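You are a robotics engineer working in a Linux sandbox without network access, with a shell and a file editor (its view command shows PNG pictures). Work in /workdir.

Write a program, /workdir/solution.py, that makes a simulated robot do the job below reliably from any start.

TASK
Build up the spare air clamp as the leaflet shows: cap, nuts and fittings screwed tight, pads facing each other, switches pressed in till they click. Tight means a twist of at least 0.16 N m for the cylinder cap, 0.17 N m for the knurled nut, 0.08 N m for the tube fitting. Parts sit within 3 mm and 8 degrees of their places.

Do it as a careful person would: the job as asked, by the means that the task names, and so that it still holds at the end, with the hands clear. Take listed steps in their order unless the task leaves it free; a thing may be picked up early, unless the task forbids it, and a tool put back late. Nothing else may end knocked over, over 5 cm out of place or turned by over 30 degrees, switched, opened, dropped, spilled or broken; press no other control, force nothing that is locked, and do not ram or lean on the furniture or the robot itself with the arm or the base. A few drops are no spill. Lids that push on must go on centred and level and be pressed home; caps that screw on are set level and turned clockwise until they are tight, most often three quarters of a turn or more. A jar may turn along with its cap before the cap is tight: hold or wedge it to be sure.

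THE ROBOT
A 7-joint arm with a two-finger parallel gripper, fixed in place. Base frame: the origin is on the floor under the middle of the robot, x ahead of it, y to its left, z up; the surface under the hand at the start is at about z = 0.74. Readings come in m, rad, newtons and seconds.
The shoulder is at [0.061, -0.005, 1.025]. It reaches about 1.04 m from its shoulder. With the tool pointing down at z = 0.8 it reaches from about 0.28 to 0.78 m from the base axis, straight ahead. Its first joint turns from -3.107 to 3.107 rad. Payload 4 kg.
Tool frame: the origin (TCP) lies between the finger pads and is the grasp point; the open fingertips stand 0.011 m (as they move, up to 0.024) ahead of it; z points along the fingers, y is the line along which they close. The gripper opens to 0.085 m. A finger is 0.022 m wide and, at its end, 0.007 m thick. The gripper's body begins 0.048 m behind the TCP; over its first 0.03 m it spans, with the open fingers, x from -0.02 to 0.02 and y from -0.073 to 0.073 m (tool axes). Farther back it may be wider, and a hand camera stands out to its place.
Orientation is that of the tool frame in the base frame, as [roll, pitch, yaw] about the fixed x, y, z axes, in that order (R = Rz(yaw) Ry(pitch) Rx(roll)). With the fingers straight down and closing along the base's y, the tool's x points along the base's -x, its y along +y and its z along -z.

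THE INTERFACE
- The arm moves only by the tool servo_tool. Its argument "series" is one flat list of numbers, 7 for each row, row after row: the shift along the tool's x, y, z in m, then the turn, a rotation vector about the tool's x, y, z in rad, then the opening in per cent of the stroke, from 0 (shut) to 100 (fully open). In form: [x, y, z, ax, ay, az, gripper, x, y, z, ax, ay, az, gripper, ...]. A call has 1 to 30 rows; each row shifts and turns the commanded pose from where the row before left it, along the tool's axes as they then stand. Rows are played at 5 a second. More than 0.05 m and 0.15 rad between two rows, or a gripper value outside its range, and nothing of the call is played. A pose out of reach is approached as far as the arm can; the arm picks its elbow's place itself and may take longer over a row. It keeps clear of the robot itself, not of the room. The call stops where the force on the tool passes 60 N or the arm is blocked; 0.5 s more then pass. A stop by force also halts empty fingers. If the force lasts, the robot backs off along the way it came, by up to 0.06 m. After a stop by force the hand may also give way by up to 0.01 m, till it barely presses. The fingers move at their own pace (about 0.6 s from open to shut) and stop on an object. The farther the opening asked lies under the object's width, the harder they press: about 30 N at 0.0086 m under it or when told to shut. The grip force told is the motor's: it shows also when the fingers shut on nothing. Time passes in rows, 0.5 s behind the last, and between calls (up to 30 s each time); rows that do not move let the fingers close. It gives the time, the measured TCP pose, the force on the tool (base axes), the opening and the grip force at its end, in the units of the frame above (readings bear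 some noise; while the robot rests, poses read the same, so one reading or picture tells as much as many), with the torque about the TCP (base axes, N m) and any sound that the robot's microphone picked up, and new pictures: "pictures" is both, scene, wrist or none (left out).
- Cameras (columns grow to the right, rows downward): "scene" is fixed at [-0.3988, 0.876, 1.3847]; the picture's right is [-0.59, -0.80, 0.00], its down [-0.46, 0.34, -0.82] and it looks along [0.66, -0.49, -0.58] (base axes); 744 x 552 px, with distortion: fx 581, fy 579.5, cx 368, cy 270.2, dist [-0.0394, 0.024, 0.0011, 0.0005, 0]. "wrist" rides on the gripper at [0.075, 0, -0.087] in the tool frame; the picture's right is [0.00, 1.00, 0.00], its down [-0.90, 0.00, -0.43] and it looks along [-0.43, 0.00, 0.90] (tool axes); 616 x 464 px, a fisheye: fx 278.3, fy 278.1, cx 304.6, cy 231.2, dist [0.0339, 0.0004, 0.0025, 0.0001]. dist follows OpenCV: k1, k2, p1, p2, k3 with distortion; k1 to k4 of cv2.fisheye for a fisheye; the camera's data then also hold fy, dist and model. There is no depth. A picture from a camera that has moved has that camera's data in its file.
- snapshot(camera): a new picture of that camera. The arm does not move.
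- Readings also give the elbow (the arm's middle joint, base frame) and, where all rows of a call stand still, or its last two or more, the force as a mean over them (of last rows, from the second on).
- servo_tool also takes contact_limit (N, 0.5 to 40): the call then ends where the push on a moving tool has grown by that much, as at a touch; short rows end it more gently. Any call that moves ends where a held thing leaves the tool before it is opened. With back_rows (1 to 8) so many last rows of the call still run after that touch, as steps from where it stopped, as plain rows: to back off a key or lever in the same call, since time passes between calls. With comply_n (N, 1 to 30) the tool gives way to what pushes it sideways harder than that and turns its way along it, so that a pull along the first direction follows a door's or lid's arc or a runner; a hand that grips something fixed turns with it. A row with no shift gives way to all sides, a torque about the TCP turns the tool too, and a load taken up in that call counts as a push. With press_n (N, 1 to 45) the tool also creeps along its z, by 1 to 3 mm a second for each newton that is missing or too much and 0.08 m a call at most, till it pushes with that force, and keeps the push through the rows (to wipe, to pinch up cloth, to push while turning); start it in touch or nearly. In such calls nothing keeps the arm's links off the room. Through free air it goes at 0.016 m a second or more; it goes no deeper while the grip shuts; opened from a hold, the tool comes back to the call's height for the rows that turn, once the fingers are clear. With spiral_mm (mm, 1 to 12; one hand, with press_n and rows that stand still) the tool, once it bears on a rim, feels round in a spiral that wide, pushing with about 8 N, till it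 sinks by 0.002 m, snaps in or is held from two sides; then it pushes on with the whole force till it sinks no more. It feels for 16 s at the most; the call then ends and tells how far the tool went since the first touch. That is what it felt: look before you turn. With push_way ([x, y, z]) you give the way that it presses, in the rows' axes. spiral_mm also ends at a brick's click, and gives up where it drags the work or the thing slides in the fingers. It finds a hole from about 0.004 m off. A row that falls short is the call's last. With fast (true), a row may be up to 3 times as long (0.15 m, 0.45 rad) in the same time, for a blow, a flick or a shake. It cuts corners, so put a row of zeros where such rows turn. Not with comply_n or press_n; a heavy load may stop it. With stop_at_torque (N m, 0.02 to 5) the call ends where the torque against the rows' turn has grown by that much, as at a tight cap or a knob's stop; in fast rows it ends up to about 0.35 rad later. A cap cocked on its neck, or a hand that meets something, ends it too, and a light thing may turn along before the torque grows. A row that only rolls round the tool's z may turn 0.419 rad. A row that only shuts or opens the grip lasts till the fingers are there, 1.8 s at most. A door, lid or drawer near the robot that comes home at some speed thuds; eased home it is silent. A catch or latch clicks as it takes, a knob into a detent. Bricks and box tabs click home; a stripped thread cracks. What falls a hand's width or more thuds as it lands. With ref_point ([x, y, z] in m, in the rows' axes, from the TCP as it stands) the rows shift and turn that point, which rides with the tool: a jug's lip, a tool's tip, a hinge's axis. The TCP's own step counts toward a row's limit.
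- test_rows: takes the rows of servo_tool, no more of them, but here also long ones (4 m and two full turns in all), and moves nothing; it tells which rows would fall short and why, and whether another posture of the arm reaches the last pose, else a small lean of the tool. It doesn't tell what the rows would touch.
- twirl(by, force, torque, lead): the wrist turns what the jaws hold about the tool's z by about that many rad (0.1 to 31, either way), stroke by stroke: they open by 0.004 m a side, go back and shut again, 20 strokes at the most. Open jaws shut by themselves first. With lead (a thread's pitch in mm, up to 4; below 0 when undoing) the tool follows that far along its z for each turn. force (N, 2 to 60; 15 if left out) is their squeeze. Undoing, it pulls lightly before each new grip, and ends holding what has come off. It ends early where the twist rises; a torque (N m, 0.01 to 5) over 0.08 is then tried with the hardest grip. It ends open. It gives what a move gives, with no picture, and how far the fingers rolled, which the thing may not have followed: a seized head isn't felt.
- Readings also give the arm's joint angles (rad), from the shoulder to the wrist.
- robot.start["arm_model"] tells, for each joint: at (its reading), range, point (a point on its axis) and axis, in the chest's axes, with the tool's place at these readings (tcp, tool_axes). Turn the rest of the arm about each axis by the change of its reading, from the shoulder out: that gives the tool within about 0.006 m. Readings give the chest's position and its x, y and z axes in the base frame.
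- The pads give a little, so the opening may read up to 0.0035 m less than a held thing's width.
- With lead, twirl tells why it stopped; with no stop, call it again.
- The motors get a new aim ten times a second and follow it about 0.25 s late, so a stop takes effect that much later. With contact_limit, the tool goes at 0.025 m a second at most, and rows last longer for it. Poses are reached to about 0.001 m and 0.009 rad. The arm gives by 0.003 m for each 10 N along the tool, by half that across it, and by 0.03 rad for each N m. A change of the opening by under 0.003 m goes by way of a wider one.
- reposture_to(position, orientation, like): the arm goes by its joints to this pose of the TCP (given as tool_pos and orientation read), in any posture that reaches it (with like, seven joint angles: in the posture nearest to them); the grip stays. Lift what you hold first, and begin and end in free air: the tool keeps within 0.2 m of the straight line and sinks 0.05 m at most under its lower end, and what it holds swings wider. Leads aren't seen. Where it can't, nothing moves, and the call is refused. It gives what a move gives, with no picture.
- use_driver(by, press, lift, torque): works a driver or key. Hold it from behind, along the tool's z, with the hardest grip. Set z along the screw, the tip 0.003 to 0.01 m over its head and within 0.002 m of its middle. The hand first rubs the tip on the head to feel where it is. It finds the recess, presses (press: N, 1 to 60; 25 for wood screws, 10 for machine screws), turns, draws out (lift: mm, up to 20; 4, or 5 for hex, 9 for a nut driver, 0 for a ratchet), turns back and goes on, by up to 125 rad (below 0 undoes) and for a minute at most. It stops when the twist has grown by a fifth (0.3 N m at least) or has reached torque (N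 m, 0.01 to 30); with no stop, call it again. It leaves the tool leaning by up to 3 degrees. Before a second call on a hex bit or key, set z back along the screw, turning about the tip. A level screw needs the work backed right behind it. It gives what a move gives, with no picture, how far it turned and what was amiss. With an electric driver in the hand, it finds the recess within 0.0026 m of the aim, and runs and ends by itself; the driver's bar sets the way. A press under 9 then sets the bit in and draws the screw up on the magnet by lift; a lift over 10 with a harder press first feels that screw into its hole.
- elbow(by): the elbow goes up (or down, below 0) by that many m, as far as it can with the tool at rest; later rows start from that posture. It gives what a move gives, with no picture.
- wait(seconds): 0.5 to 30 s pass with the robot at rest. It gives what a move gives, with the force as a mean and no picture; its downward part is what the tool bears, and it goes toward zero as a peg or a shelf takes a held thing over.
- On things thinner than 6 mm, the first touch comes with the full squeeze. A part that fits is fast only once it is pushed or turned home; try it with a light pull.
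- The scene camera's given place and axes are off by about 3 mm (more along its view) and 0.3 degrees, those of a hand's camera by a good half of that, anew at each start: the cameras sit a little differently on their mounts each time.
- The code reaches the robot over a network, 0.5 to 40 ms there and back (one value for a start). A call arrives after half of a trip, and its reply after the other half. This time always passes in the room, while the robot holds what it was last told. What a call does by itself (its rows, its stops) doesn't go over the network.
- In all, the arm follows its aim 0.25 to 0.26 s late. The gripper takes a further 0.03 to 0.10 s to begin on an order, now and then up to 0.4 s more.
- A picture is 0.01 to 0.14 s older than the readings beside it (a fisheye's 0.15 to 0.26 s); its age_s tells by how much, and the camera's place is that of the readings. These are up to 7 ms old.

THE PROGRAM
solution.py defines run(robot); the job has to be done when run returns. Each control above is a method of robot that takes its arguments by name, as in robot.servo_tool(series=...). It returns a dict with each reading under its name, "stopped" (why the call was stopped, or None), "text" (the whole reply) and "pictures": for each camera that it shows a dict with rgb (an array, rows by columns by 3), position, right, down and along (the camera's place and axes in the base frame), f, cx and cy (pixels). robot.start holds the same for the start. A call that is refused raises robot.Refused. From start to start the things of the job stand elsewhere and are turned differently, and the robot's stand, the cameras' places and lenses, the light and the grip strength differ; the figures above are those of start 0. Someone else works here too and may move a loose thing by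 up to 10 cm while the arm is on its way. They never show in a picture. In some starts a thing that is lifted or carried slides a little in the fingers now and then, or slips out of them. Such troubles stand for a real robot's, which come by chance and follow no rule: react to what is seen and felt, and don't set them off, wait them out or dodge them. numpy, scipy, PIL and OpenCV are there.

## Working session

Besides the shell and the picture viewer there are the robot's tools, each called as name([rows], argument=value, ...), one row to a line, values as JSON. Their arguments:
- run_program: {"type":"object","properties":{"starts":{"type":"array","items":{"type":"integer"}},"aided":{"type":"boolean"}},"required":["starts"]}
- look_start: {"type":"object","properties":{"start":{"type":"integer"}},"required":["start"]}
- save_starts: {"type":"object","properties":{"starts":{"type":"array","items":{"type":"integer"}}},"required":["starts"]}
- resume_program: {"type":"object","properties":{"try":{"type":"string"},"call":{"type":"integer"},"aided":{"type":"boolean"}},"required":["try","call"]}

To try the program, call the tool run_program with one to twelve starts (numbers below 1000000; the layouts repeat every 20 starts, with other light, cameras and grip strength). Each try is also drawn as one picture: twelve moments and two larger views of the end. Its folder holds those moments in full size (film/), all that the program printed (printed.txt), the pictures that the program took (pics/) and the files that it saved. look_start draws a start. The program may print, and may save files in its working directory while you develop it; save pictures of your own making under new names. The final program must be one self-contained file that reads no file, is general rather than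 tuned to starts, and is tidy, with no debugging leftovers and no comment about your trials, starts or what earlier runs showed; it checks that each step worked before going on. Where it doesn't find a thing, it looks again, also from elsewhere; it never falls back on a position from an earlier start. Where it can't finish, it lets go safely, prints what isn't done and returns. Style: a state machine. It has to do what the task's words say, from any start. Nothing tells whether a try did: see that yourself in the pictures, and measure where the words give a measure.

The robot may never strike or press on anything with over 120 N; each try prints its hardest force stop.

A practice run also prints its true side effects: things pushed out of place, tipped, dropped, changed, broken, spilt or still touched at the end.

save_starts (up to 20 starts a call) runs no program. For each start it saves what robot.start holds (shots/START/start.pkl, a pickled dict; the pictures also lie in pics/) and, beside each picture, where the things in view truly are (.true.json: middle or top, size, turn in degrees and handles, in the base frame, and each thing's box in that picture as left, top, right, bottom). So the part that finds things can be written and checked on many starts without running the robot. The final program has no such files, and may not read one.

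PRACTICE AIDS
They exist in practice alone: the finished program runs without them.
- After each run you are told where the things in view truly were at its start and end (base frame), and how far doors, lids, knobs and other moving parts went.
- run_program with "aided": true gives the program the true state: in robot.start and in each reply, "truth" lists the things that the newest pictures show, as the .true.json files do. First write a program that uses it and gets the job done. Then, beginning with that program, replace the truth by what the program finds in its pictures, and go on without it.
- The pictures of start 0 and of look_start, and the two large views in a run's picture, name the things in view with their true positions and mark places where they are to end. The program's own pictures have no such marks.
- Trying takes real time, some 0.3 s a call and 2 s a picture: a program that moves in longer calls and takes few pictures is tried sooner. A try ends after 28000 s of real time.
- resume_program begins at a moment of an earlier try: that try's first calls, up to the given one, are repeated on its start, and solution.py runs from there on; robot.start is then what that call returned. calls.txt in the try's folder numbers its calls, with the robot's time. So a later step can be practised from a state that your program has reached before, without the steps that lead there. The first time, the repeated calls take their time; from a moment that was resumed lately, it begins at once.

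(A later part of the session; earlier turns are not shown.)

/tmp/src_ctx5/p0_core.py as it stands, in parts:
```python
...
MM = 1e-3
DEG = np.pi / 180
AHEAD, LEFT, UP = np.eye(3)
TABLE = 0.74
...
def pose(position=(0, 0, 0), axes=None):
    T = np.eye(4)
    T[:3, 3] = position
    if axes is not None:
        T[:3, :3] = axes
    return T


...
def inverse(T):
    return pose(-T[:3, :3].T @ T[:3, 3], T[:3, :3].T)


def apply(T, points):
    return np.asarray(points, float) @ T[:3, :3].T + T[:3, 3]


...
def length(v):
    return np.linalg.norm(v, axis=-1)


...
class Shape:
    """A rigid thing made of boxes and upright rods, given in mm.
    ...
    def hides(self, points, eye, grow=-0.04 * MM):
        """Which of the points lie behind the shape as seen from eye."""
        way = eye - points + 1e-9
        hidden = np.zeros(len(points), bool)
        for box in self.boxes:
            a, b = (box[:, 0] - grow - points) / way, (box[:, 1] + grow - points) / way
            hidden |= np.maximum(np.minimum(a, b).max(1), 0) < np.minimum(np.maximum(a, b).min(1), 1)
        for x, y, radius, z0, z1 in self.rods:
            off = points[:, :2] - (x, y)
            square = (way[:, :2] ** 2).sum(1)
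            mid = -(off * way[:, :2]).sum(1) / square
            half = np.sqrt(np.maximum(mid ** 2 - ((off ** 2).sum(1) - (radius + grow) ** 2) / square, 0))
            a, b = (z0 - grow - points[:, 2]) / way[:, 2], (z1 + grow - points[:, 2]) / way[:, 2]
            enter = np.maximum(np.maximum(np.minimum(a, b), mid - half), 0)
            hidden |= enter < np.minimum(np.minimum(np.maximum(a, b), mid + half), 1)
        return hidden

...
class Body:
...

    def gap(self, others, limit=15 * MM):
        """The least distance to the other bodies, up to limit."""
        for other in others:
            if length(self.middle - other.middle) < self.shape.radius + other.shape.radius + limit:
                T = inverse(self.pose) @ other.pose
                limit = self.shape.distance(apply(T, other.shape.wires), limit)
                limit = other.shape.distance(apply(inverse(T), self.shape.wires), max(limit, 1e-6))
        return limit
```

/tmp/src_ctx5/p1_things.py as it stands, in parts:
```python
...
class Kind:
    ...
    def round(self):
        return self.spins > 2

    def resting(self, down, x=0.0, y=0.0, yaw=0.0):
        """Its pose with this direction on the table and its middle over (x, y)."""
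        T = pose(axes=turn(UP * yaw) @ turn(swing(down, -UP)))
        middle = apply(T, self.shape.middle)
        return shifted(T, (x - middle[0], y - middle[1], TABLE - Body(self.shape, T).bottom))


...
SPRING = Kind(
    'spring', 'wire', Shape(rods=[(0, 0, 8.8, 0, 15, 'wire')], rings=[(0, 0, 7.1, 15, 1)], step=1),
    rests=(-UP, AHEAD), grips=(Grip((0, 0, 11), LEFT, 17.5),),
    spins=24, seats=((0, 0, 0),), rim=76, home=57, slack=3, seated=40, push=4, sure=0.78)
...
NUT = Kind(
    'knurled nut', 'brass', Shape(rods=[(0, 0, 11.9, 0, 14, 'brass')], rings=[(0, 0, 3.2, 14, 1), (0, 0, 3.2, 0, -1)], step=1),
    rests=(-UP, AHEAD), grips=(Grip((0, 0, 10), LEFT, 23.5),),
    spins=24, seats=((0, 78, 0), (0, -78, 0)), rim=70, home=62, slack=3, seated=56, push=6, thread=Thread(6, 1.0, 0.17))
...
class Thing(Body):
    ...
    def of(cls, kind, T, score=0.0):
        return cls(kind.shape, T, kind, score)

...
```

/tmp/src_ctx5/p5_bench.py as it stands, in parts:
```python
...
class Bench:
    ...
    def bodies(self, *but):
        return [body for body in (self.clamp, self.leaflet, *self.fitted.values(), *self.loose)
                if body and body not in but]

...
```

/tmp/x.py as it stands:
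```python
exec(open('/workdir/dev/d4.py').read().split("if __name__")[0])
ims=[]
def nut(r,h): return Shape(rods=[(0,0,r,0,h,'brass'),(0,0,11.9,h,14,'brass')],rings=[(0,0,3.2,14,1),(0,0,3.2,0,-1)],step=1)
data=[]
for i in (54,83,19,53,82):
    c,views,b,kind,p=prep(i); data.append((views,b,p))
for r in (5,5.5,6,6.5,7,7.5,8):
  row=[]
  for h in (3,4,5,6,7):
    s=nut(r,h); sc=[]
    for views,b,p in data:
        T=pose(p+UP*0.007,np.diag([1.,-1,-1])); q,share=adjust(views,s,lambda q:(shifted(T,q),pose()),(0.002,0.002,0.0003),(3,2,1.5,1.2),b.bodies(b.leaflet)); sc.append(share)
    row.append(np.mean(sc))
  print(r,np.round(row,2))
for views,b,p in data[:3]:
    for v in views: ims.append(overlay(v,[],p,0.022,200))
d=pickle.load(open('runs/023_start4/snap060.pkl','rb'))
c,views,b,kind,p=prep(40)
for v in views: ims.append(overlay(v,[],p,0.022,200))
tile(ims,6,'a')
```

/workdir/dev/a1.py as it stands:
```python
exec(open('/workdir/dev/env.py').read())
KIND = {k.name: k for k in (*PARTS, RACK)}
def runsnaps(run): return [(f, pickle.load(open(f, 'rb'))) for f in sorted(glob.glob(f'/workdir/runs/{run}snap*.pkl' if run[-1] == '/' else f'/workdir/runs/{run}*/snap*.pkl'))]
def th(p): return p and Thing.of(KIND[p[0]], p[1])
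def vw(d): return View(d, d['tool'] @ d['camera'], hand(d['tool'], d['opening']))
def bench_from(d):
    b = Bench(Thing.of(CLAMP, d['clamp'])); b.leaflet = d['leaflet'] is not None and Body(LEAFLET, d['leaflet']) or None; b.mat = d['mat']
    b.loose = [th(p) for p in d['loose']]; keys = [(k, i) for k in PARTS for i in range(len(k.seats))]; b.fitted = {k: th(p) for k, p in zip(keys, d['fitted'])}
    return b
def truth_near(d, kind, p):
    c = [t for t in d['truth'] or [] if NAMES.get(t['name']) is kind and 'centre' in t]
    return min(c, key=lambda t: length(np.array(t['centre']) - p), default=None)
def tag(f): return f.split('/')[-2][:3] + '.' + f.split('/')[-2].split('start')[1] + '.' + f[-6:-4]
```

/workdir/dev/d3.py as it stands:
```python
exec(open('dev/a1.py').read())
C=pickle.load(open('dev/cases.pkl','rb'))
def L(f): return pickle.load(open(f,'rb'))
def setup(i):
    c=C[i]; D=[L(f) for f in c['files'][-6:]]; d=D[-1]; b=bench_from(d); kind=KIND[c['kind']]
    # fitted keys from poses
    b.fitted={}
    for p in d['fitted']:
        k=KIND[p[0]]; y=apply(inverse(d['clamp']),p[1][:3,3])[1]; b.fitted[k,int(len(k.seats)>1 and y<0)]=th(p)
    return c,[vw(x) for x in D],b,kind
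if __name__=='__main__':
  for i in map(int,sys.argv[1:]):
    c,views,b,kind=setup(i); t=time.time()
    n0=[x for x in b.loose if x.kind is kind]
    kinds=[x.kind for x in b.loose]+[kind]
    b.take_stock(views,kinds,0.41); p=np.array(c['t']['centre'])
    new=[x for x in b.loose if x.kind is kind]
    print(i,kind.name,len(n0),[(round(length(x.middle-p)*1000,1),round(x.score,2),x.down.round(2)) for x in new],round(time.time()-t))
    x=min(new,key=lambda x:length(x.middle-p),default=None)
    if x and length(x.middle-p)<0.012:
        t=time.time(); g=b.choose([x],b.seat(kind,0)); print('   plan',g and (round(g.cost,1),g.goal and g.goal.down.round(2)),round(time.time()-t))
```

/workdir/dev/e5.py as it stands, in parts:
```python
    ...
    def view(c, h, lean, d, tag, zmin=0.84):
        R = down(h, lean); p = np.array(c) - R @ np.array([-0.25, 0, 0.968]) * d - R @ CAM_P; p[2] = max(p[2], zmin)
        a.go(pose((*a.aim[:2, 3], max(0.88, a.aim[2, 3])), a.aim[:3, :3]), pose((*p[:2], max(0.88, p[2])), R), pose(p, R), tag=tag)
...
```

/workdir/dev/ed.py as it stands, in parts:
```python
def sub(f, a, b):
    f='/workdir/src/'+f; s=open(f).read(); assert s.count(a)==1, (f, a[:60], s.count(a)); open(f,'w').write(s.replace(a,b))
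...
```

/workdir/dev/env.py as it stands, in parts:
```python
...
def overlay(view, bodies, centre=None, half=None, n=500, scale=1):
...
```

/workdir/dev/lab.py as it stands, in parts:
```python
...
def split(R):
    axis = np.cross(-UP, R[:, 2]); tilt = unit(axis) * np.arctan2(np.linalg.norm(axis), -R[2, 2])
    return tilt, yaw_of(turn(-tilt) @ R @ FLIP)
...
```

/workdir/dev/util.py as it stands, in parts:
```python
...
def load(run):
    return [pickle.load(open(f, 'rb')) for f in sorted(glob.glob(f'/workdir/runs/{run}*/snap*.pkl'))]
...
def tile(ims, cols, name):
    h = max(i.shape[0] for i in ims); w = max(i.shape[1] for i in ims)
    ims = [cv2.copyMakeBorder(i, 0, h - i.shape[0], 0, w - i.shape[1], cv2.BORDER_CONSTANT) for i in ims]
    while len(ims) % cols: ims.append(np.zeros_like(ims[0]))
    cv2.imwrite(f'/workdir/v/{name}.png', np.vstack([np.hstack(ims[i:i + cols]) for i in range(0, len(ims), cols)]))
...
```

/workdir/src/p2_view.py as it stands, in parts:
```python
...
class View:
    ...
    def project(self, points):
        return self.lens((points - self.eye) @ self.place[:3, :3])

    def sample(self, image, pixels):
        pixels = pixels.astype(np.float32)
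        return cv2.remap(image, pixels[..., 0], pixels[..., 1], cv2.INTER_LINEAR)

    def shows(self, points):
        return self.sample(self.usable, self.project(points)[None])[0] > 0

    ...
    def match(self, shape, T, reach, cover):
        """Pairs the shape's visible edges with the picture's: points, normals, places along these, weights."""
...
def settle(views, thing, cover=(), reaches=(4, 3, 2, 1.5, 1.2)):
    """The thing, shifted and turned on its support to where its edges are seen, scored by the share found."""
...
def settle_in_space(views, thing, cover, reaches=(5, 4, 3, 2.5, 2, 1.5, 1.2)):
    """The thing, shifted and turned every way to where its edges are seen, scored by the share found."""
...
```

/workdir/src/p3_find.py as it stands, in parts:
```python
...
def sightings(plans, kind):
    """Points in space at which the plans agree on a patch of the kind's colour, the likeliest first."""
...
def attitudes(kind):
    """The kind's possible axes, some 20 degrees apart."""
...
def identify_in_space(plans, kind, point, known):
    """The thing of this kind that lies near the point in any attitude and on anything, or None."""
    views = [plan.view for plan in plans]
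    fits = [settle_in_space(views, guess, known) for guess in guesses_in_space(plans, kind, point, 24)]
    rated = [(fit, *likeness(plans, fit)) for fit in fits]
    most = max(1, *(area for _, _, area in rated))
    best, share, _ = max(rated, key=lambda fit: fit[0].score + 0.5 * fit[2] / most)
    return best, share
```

View /workdir/v/a.png

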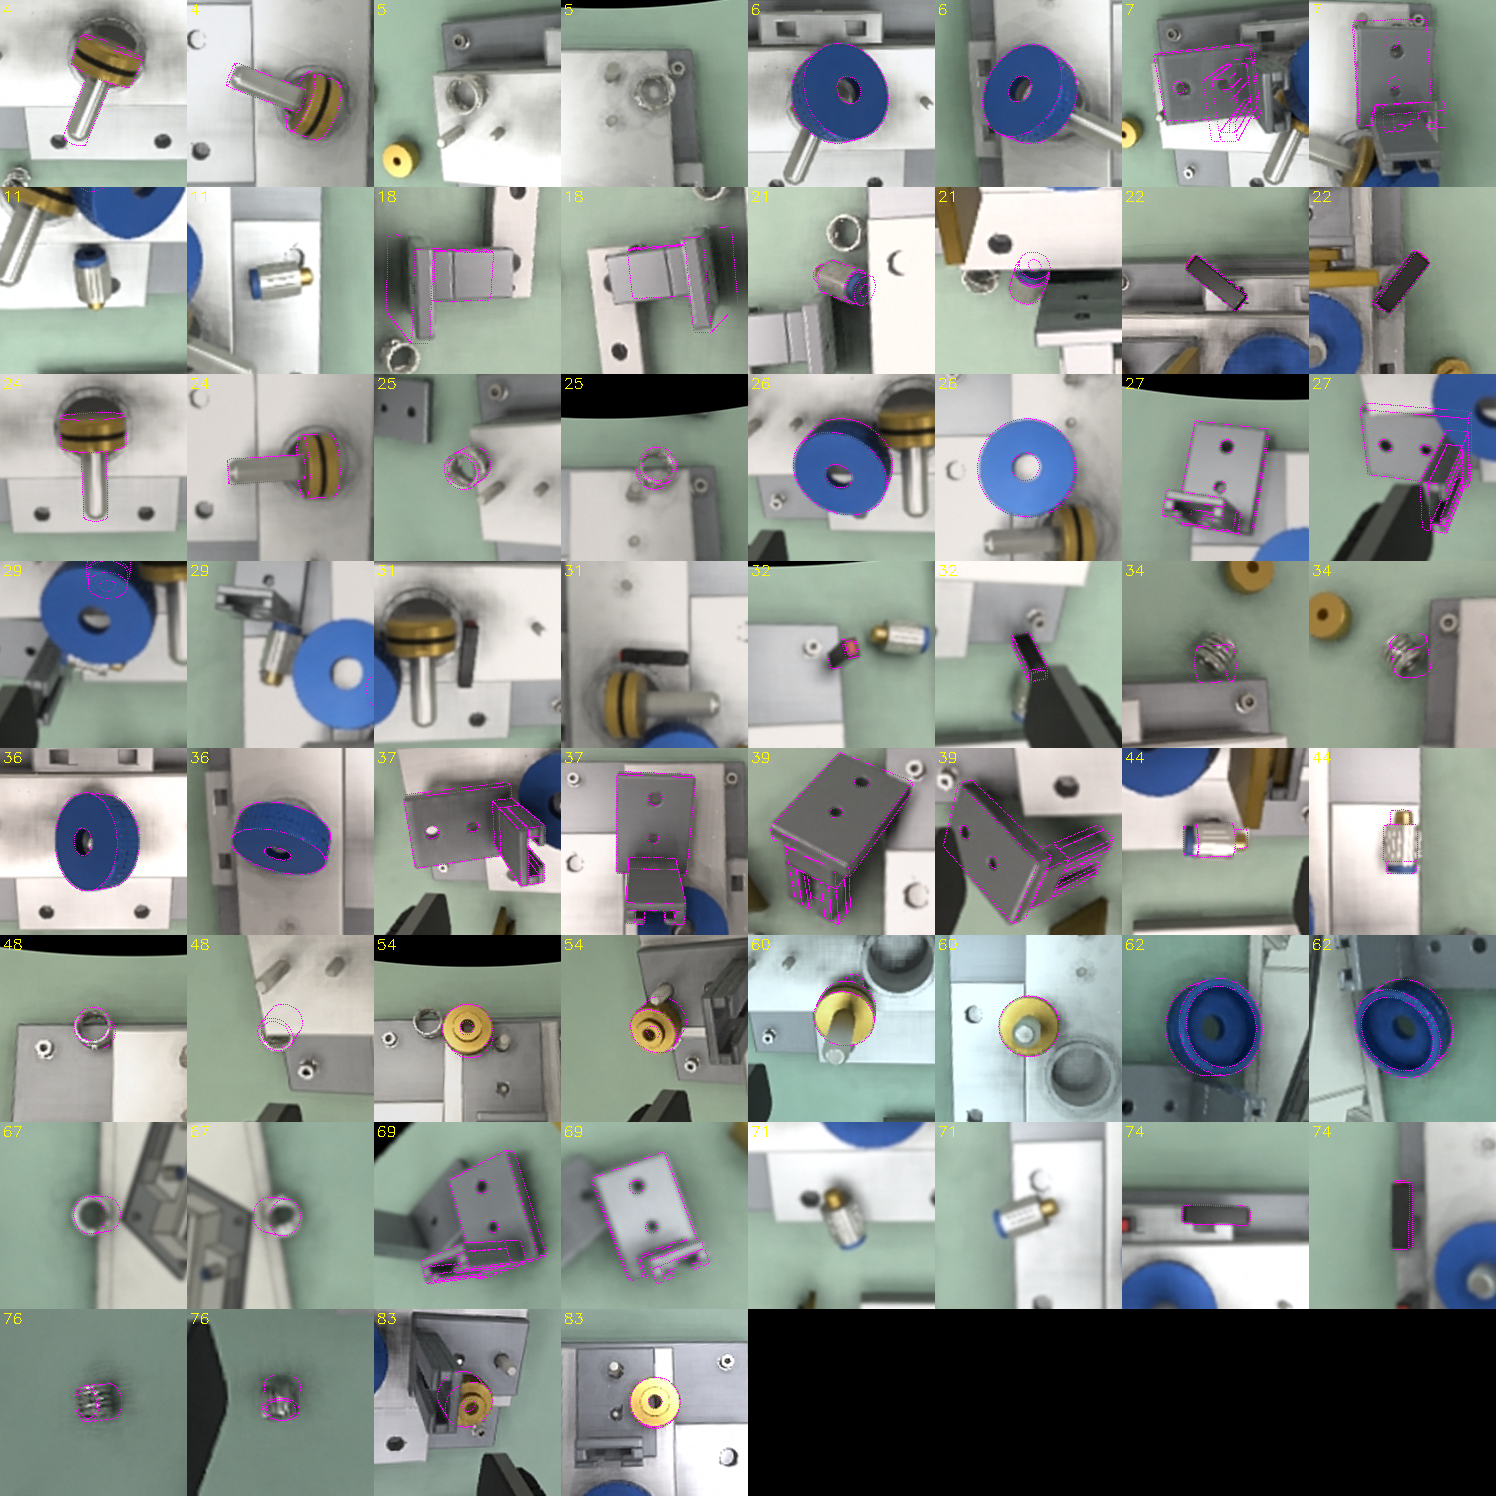

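```bash
cd /workdir; python3 - <<'E'
a=open('dev/d3.py').read().split("if __name__")[0]
s=open('dev/d4.py').read().split('\n',1)[1]
b,c=s.split("if __name__=='__main__':")
open('dev/dl.py','w').write(a+b)
open('dev/d4.py','w').write("exec(open('/workdir/dev/dl.py').read())\nif 1:"+c)
E
sed -i "1s/.*/exec(open('\/workdir\/dev\/dl.py').read())/" /tmp/x.py; python3 /tmp/x.py
```

```text
5 [0.73 0.74 0.73 0.69 0.62]
5.5 [0.75 0.78 0.77 0.72 0.66]
6 [0.78 0.82 0.82 0.77 0.7 ]
6.5 [0.79 0.84 0.84 0.79 0.72]
7 [0.79 0.83 0.83 0.78 0.71]
7.5 [0.77 0.79 0.78 0.72 0.67]
8 [0.72 0.74 0.73 0.68 0.62]
```

View /workdir/v/a.png

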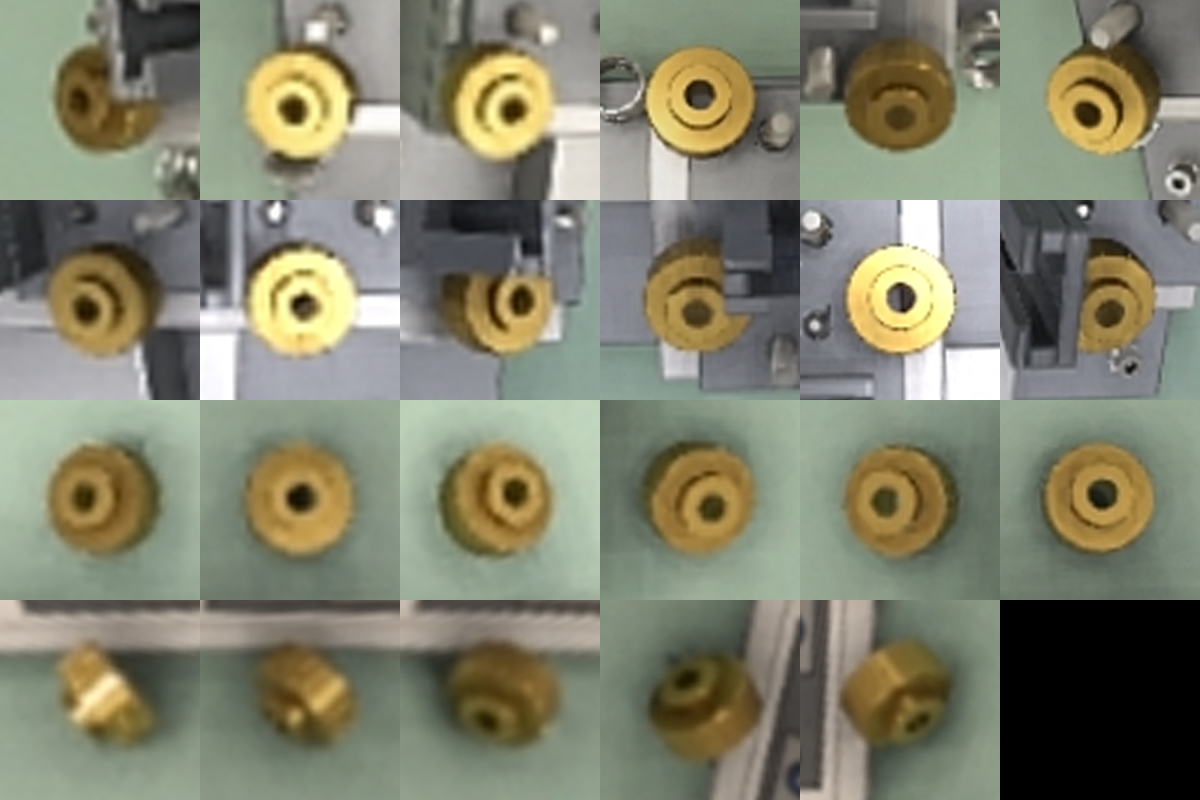

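```bash
cd /workdir; cat > /tmp/e1.py <<'E'
exec(open('/workdir/dev/ed.py').read())
sub('p1_things.py','''    'knurled nut', 'brass', Shape(rods=[(0, 0, 11.9, 0, 14, 'brass')], rings=[(0, 0, 3.2, 14, 1), (0, 0, 3.2, 0, -1)], step=1),
    rests=(-UP, AHEAD),''','''    'knurled nut', 'brass', Shape(rods=[(0, 0, 6.7, 0, 4.3, 'brass'), (0, 0, 11.9, 4.3, 14, 'brass')],
                                  rings=[(0, 0, 3.2, 14, 1), (0, 0, 3.2, 0, -1)], step=1),
    rests=(-UP, UP, AHEAD),''')
sub('p0_core.py','''    def gap(self, others''','''    def overlap(self, others):
        """The share of its edges that lie well inside of other bodies or under the table."""
        points = apply(self.pose, self.shape.wires)
        inside = points[:, 2] < TABLE - 2 * MM
        for other in others:
            local = apply(inverse(other.pose), points)
            inside |= other.shape.hides(local, local + 1e-6, -2 * MM)
        return inside.mean()

    def gap(self, others''')
sub('p0_core.py','''            off = points[:, :2] - (x, y)
''','''            off = points[:, :2] - (x, y)
''')
sub('p3_find.py','''    best, share, _ = max(rated, key=lambda fit: fit[0].score + 0.5 * fit[2] / most)
''','''    best, share, _ = max(rated, key=lambda fit: fit[0].score + 0.5 * fit[2] / most - 2 * fit[0].overlap(known))
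''')
E
python3 /tmp/e1.py; cat > dev/d4.py <<'E'
exec(open('/workdir/dev/dl.py').read())
ims=[]; rng=np.random.default_rng(0)
for i in map(int,sys.argv[2:]):
    c,views,b,kind,p=prep(i); t=time.time()
    plans=stray_plans(views,b,b.clamp.pose[:3,3],0.5,2*MM); S=sightings(plans,kind); t1=time.time()-t
    k=next((k for k in range(len(S)) if length(S[k]-p)<kind.shape.radius+0.008),None); seed=p+rng.normal(0,0.004,3) if k is None else S[k]
    plans=stray_plans(views,b,seed,0.25,1.5*MM); r,share=identify_in_space(plans,kind,seed,b.bodies(b.leaflet))
    tilt=round(np.arccos(r.pose[2,2])/DEG); bad=length(r.middle-p)>0.003 or min(abs(tilt-c['t']['tilt']),abs(180-tilt-c['t']['tilt']) if kind is SPRING else 99)>10
    print('BAD' if bad else '   ',i,kind.name[-7:],f'seed {k}/{len(S)}','err',np.round((r.middle-p)*1000,1),'tilt',c['t']['tilt'],tilt,f'score {r.score:.2f} share {share:.2f} t {time.time()-t:.0f}',flush=True)
    if bad:
        vs=sorted(views,key=lambda v:length(v.eye-p)-v.shows(p[None])[0])[:2]
        for v in vs: im=overlay(v,[r],p,0.04,187); cv2.putText(im,str(i),(2,14),0,0.5,(0,255,255),1); ims.append(im)
if ims: tile(ims,8,sys.argv[1])
E
(python3 dev/d4.py a 5 7 11 18 25 27 29 31 34 35 14 54 60 67 71 76 77 83 19 53 82 40 1 > /tmp/o1 &  python3 dev/d4.py b 9 17 28 51 52 65 79 84 85 2 12 23 45 10 30 72 87 13 > /tmp/o2; wait); cat /tmp/o1 /tmp/o2
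```

```text
BAD 5 spring seed 0/27 err [-1.5 -1.7 -0.3] tilt 0 117 score 0.40 share 0.89 t 8
BAD 7 jaw seed 0/6 err [ -4.1   7.1 -22.9] tilt 21 137 score 0.17 share 0.70 t 30
    11 fitting seed None/8 err [0.3 0.5 1.1] tilt 90 97 score 0.65 share 0.69 t 10
    18 jaw seed 0/6 err [ 0.5 -0.1  1.9] tilt 74 70 score 0.55 share 0.57 t 29
    25 spring seed 0/13 err [ 1.1 -2.2 -0.9] tilt 0 10 score 0.45 share 0.80 t 13
    27 jaw seed 0/9 err [-0.1 -0.4  0.7] tilt 0 0 score 0.45 share 0.53 t 29
BAD 29 fitting seed None/5 err [ 5.  -1.7 11.7] tilt 90 46 score 0.25 share 0.87 t 12
    31  switch seed None/10 err [0.2 0.8 1.1] tilt 90 91 score 0.59 share 0.89 t 13
BAD 34 spring seed 0/19 err [-3.6 -2.9  1.3] tilt 90 129 score 0.48 share 0.59 t 10
BAD 35 spring seed 0/28 err [-2.7 -4.   0.9] tilt 90 36 score 0.42 share 0.51 t 8
    14 spring seed 0/26 err [ 0.4 -0.3  0.6] tilt 0 3 score 0.74 share 0.66 t 10
    54 led nut seed 0/1 err [ 0.2 -0.2  0.4] tilt 180 179 score 0.78 share 0.84 t 12
    60 piston seed 0/1 err [ 0.1 -0.1  0.8] tilt 0 0 score 0.67 share 0.70 t 14
BAD 67 spring seed 1/21 err [ 2.3  0.4 -0.1] tilt 40 114 score 0.53 share 0.77 t 8
    71 fitting seed None/4 err [-1.2  0.1  0.8] tilt 91 100 score 0.50 share 0.47 t 9
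BAD 76 spring seed 0/27 err [ 0.4 -0.9 -2.4] tilt 90 173 score 0.56 share 0.35 t 7
BAD 77 spring seed 0/8 err [ 0.3  0.1 -0. ] tilt 90 102 score 0.69 share 0.38 t 5
    83 led nut seed 0/1 err [-0.4 -0.1 -0.4] tilt 180 178 score 0.83 share 0.72 t 10
    19 led nut seed 0/2 err [ 0.3  0.2 -0.1] tilt 180 179 score 0.91 share 0.90 t 11
    53 led nut seed 0/3 err [0.7 0.2 0.2] tilt 180 178 score 0.89 share 0.88 t 10
    82 led nut seed 0/3 err [ 0.7 -0.5  0.7] tilt 180 178 score 0.80 share 0.82 t 10
    40 led nut seed 1/5 err [ 0.3  0.2 -0.7] tilt 90 89 score 0.68 share 0.88 t 8
    1 led nut seed 0/3 err [-0.2 -0.   0.3] tilt 0 1 score 0.84 share 0.89 t 8
BAD 9 jaw seed None/11 err [ 29.5 -36.5   1. ] tilt 90 90 score 0.37 share 0.86 t 35
    17 jaw seed 0/5 err [-0.6  0.8 -1.2] tilt 90 90 score 0.70 share 0.59 t 27
    28 jaw seed 0/4 err [-0.2  0.1 -0.9] tilt 134 134 score 0.49 share 0.75 t 35
    51 jaw seed 0/10 err [-0.8 -1.1 -1. ] tilt 6 4 score 0.43 share 0.67 t 27
    52 jaw seed 0/8 err [ 0.6 -0.3  0.1] tilt 8 8 score 0.59 share 0.58 t 31
    65 jaw seed 0/9 err [-1.  -2.  -0.3] tilt 134 133 score 0.52 share 0.79 t 26
    79 jaw seed 0/10 err [-0.6  0.4 -0.7] tilt 99 99 score 0.68 share 0.20 t 29
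    84 rip pad seed 1/2 err [-0.  -0.4  0.2] tilt 90 90 score 0.91 share 0.97 t 13
    85 rip pad seed 1/3 err [0.7 0.5 1.3] tilt 90 89 score 0.84 share 0.95 t 13
    2 rip pad seed 0/9 err [-0.3  0.4  0.1] tilt 0 0 score 0.80 share 0.69 t 18
    12  switch seed 4/12 err [0.5 1.2 1.8] tilt 90 90 score 0.79 share 0.42 t 11
    23  switch seed 3/10 err [-0.2  0.1  0.9] tilt 90 91 score 0.94 share 0.76 t 10
    45  switch seed 3/20 err [ 0.2 -0.3  0.7] tilt 90 93 score 0.83 share 0.73 t 11
    10 fitting seed 1/8 err [ 0.1 -0.3  0.2] tilt 90 95 score 0.65 share 0.47 t 8
    30 fitting seed None/5 err [0.4 0.6 0.6] tilt 90 89 score 0.50 share 0.25 t 10
BAD 72 fitting seed 0/7 err [1.8 1.7 3.2] tilt 90 103 score 0.55 share 0.38 t 8
    87 fitting seed 0/7 err [0.5 0.5 1.7] tilt 90 98 score 0.64 share 0.67 t 11
    13 piston seed 0/1 err [ 0.9  1.2 -0.6] tilt 106 103 score 0.68 share 0.81 t 12
```

```bash
cd /workdir; cat > /tmp/x.py <<'E'
exec(open('/workdir/dev/dl.py').read())
data=[]
for f in sorted(glob.glob('/workdir/runs/02[013]_*/snap0[0-3]*.pkl')):
    d=L(f)
    if d['state']=='APPROACH' and d['target'][0]=='spring':
        t=th(d['target']); tr=truth_near(d,SPRING,t.middle)
        if tr and length(np.array(tr['centre'])-t.middle)<0.01: data.append((tag(f),d,tr))
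pickle.dump(data,open('/tmp/springs.pkl','wb'))
tile([overlay(vw(d),[],np.array(tr['centre']),0.016,150) for _,d,tr in data],10,'a'); print([(n,tr['tilt']) for n,_,tr in data])
E
python3 /tmp/x.py
```

```text
[('020.0.09', 0), ('020.0.11', 0), ('020.19.09', 0), ('020.6.29', 0), ('020.9.09', 0), ('021.1.09', 0), ('021.10.09', 0), ('021.12.11', 0), ('021.13.09', 0), ('021.14.09', 0), ('021.17.10', 0), ('021.2.09', 0), ('021.3.09', 0), ('021.3.16', 0), ('021.39.17', 0), ('021.5.10', 0), ('021.7.16', 0), ('023.1.28', 0), ('023.11.15', 0), ('023.15.20', 0), ('023.15.27', 40), ('023.15.31', 0), ('023.16.16', 0), ('023.16.23', 90), ('023.16.26', 90), ('023.16.33', 90), ('023.2.15', 0), ('023.39.20', 0), ('023.4.16', 0), ('023.4.23', 90), ('023.8.23', 0)]
```

View /workdir/v/a.png

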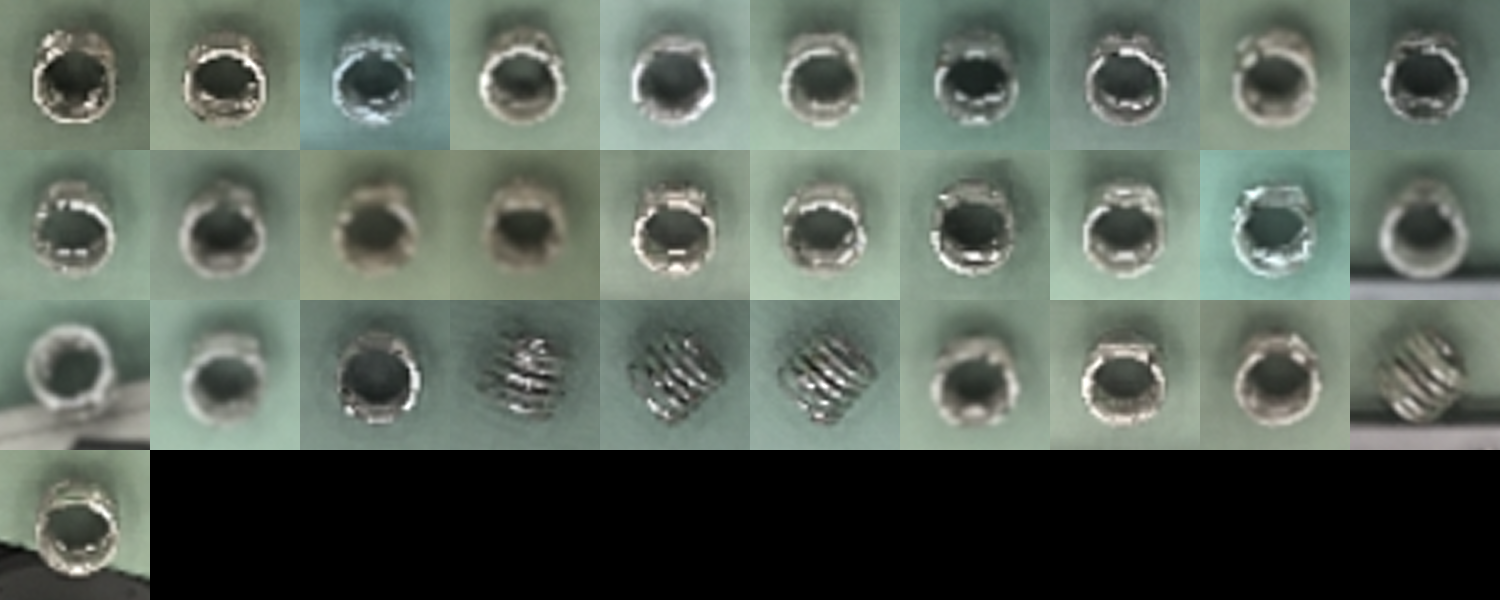

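```bash
cd /workdir; cat > /tmp/x.py <<'E'
exec(open('/workdir/dev/dl.py').read())
from functools import cache
@cache
def grain(view):
    light=np.log(view.rgb.mean(2)+8); x,y=cv2.Scharr(light,-1,1,0)/32,cv2.Scharr(light,-1,0,1)/32
    a,b,c=(cv2.GaussianBlur(m,(0,0),SIG) for m in (x*x-y*y,2*x*y,x*x+y*y))
    return np.dstack([a,b])/(c[...,None]+EPS**2)
def agreement(views,shape,T,cover):
    tot=n=0
    for v in views:
        m=v.match(shape,T,1,cover)
        if m:
            pts,nm,_,_,trust=m; g=v.sample(grain(v),v.project(apply(T,pts))[None])[0]
            tot+=trust@(g[:,0]*(nm[:,0]**2-nm[:,1]**2)+g[:,1]*2*nm[:,0]*nm[:,1]); n+=trust.sum()
    return tot/max(n,1)
SIG,EPS=1.0,0.02
COIL=Shape(rods=[(0,0,8.8,0,15,'wire')],rings=[(0,0,7.1,15,1),(0,0,7.1,0,-1)]+[(0,0,8.8,z,0) for z in (3,6,9,12)],step=1)
if __name__=='__main__':
  for n,d,tr in pickle.load(open('/tmp/springs.pkl','rb'))[14:]:
    v=vw(d); p=np.array(tr['centre']); R=[]
    for down,yaw in [(-UP,0)]+[(AHEAD,y) for y in np.arange(0,180,15)*DEG]:
        t=settle([v],Thing.of(SPRING,SPRING.resting(down,*p[:2],yaw))); R.append((t.score,agreement([v],COIL,t.pose,[]),length((t.middle-p)[:2])*1000))
    R=np.array(R); k=1+np.argmax(R[1:,1]); print(n,tr['tilt'],'up',R[0],'lying',R[k],k)
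  for i in (5,25,48,14,34,35,67,76,77):
    c,views,b,kind,p=prep(i); cover=b.bodies(b.leaflet); R=[]
    for A in attitudes(SPRING)[50:]:
        t=settle_in_space(views,Thing.of(SPRING,pose(p+np.random.normal(0,0.002,3)-A@SPRING.shape.middle,A)),cover,(3,2,1.5,1.2))
        R.append((t.score,agreement(views,COIL,t.pose,cover),length(t.middle-p)*1000,np.arccos(abs(t.pose[2,2]))/DEG))
    R=np.array(R); print(i,c['t']['tilt'],'edge',R[np.argmax(R[:,0])],'agree',R[np.argmax(R[:,1])],'both',R[np.argmax(R[:,0]+R[:,1])])
E
python3 /tmp/x.py
```

```text
021.39.17 0 up [0.69 0.48 0.18] lying [0.42 0.3  0.79] 1
021.5.10 0 up [0.7  0.55 0.44] lying [0.39 0.32 0.8 ] 8
021.7.16 0 up [0.8  0.52 0.72] lying [0.43 0.31 0.67] 6
023.1.28 0 up [0.77 0.65 0.37] lying [0.47 0.33 0.77] 3
023.11.15 0 up [0.68 0.41 0.12] lying [0.48 0.36 0.45] 10
023.15.20 0 up [0.49 0.68 0.58] lying [0.4  0.29 0.95] 1
023.15.27 40 up [0.42 0.7  0.99] lying [0.46 0.34 1.24] 1
023.15.31 0 up [0.64 0.62 0.28] lying [0.43 0.3  0.67] 1
023.16.16 0 up [0.71 0.58 0.35] lying [0.33 0.14 1.3 ] 3
023.16.23 90 up [0.46 0.13 0.47] lying [0.55 0.41 0.46] 2
023.16.26 90 up [0.46 0.16 0.33] lying [0.62 0.42 0.44] 11
023.16.33 90 up [0.49 0.2  0.36] lying [0.56 0.47 0.55] 11
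023.2.15 0 up [0.68 0.5  0.6 ] lying [0.4  0.26 0.97] 4
023.39.20 0 up [0.72 0.59 0.11] lying [0.39 0.31 0.34] 1
023.4.16 0 up [0.77 0.59 0.65] lying [0.43 0.31 0.77] 1
023.4.23 90 up [0.41 0.24 0.04] lying [0.56 0.45 0.23] 1
023.8.23 0 up [0.66 0.61 0.65] lying [0.49 0.31 0.35] 4
5 0 edge [0.62 0.48 1.05 3.43] agree [ 0.54  0.5   2.95 13.91] both [0.62 0.48 1.05 3.43]
25 0 edge [ 0.41  0.31  9.11 11.31] agree [0.39 0.34 1.44 6.38] both [0.39 0.34 1.44 6.38]
48 0 edge [0.7  0.45 1.4  4.4 ] agree [0.7  0.45 1.4  4.4 ] both [0.7  0.45 1.4  4.4 ]
14 0 edge [0.74 0.56 1.05 4.92] agree [0.74 0.56 1.05 4.92] both [0.74 0.56 1.05 4.92]
34 90 edge [ 0.47  0.19  1.44 81.94] agree [ 0.44  0.23  0.8  88.6 ] both [ 0.44  0.23  0.8  88.6 ]
35 90 edge [ 0.43  0.15  2.53 38.07] agree [ 0.38  0.21  4.01 30.86] both [ 0.42  0.21  0.96 73.99]
67 40 edge [ 0.45  0.33  2.39 73.42] agree [ 0.36  0.42  3.66 33.69] both [ 0.44  0.41  3.74 66.34]
76 90 edge [ 0.62  0.19  1.42 76.77] agree [ 0.5   0.27  2.95 28.44] both [ 0.62  0.19  1.42 76.77]
77 90 edge [ 0.68  0.19  0.78 85.01] agree [ 0.53  0.24  4.09 33.53] both [ 0.68  0.19  0.78 85.01]
```

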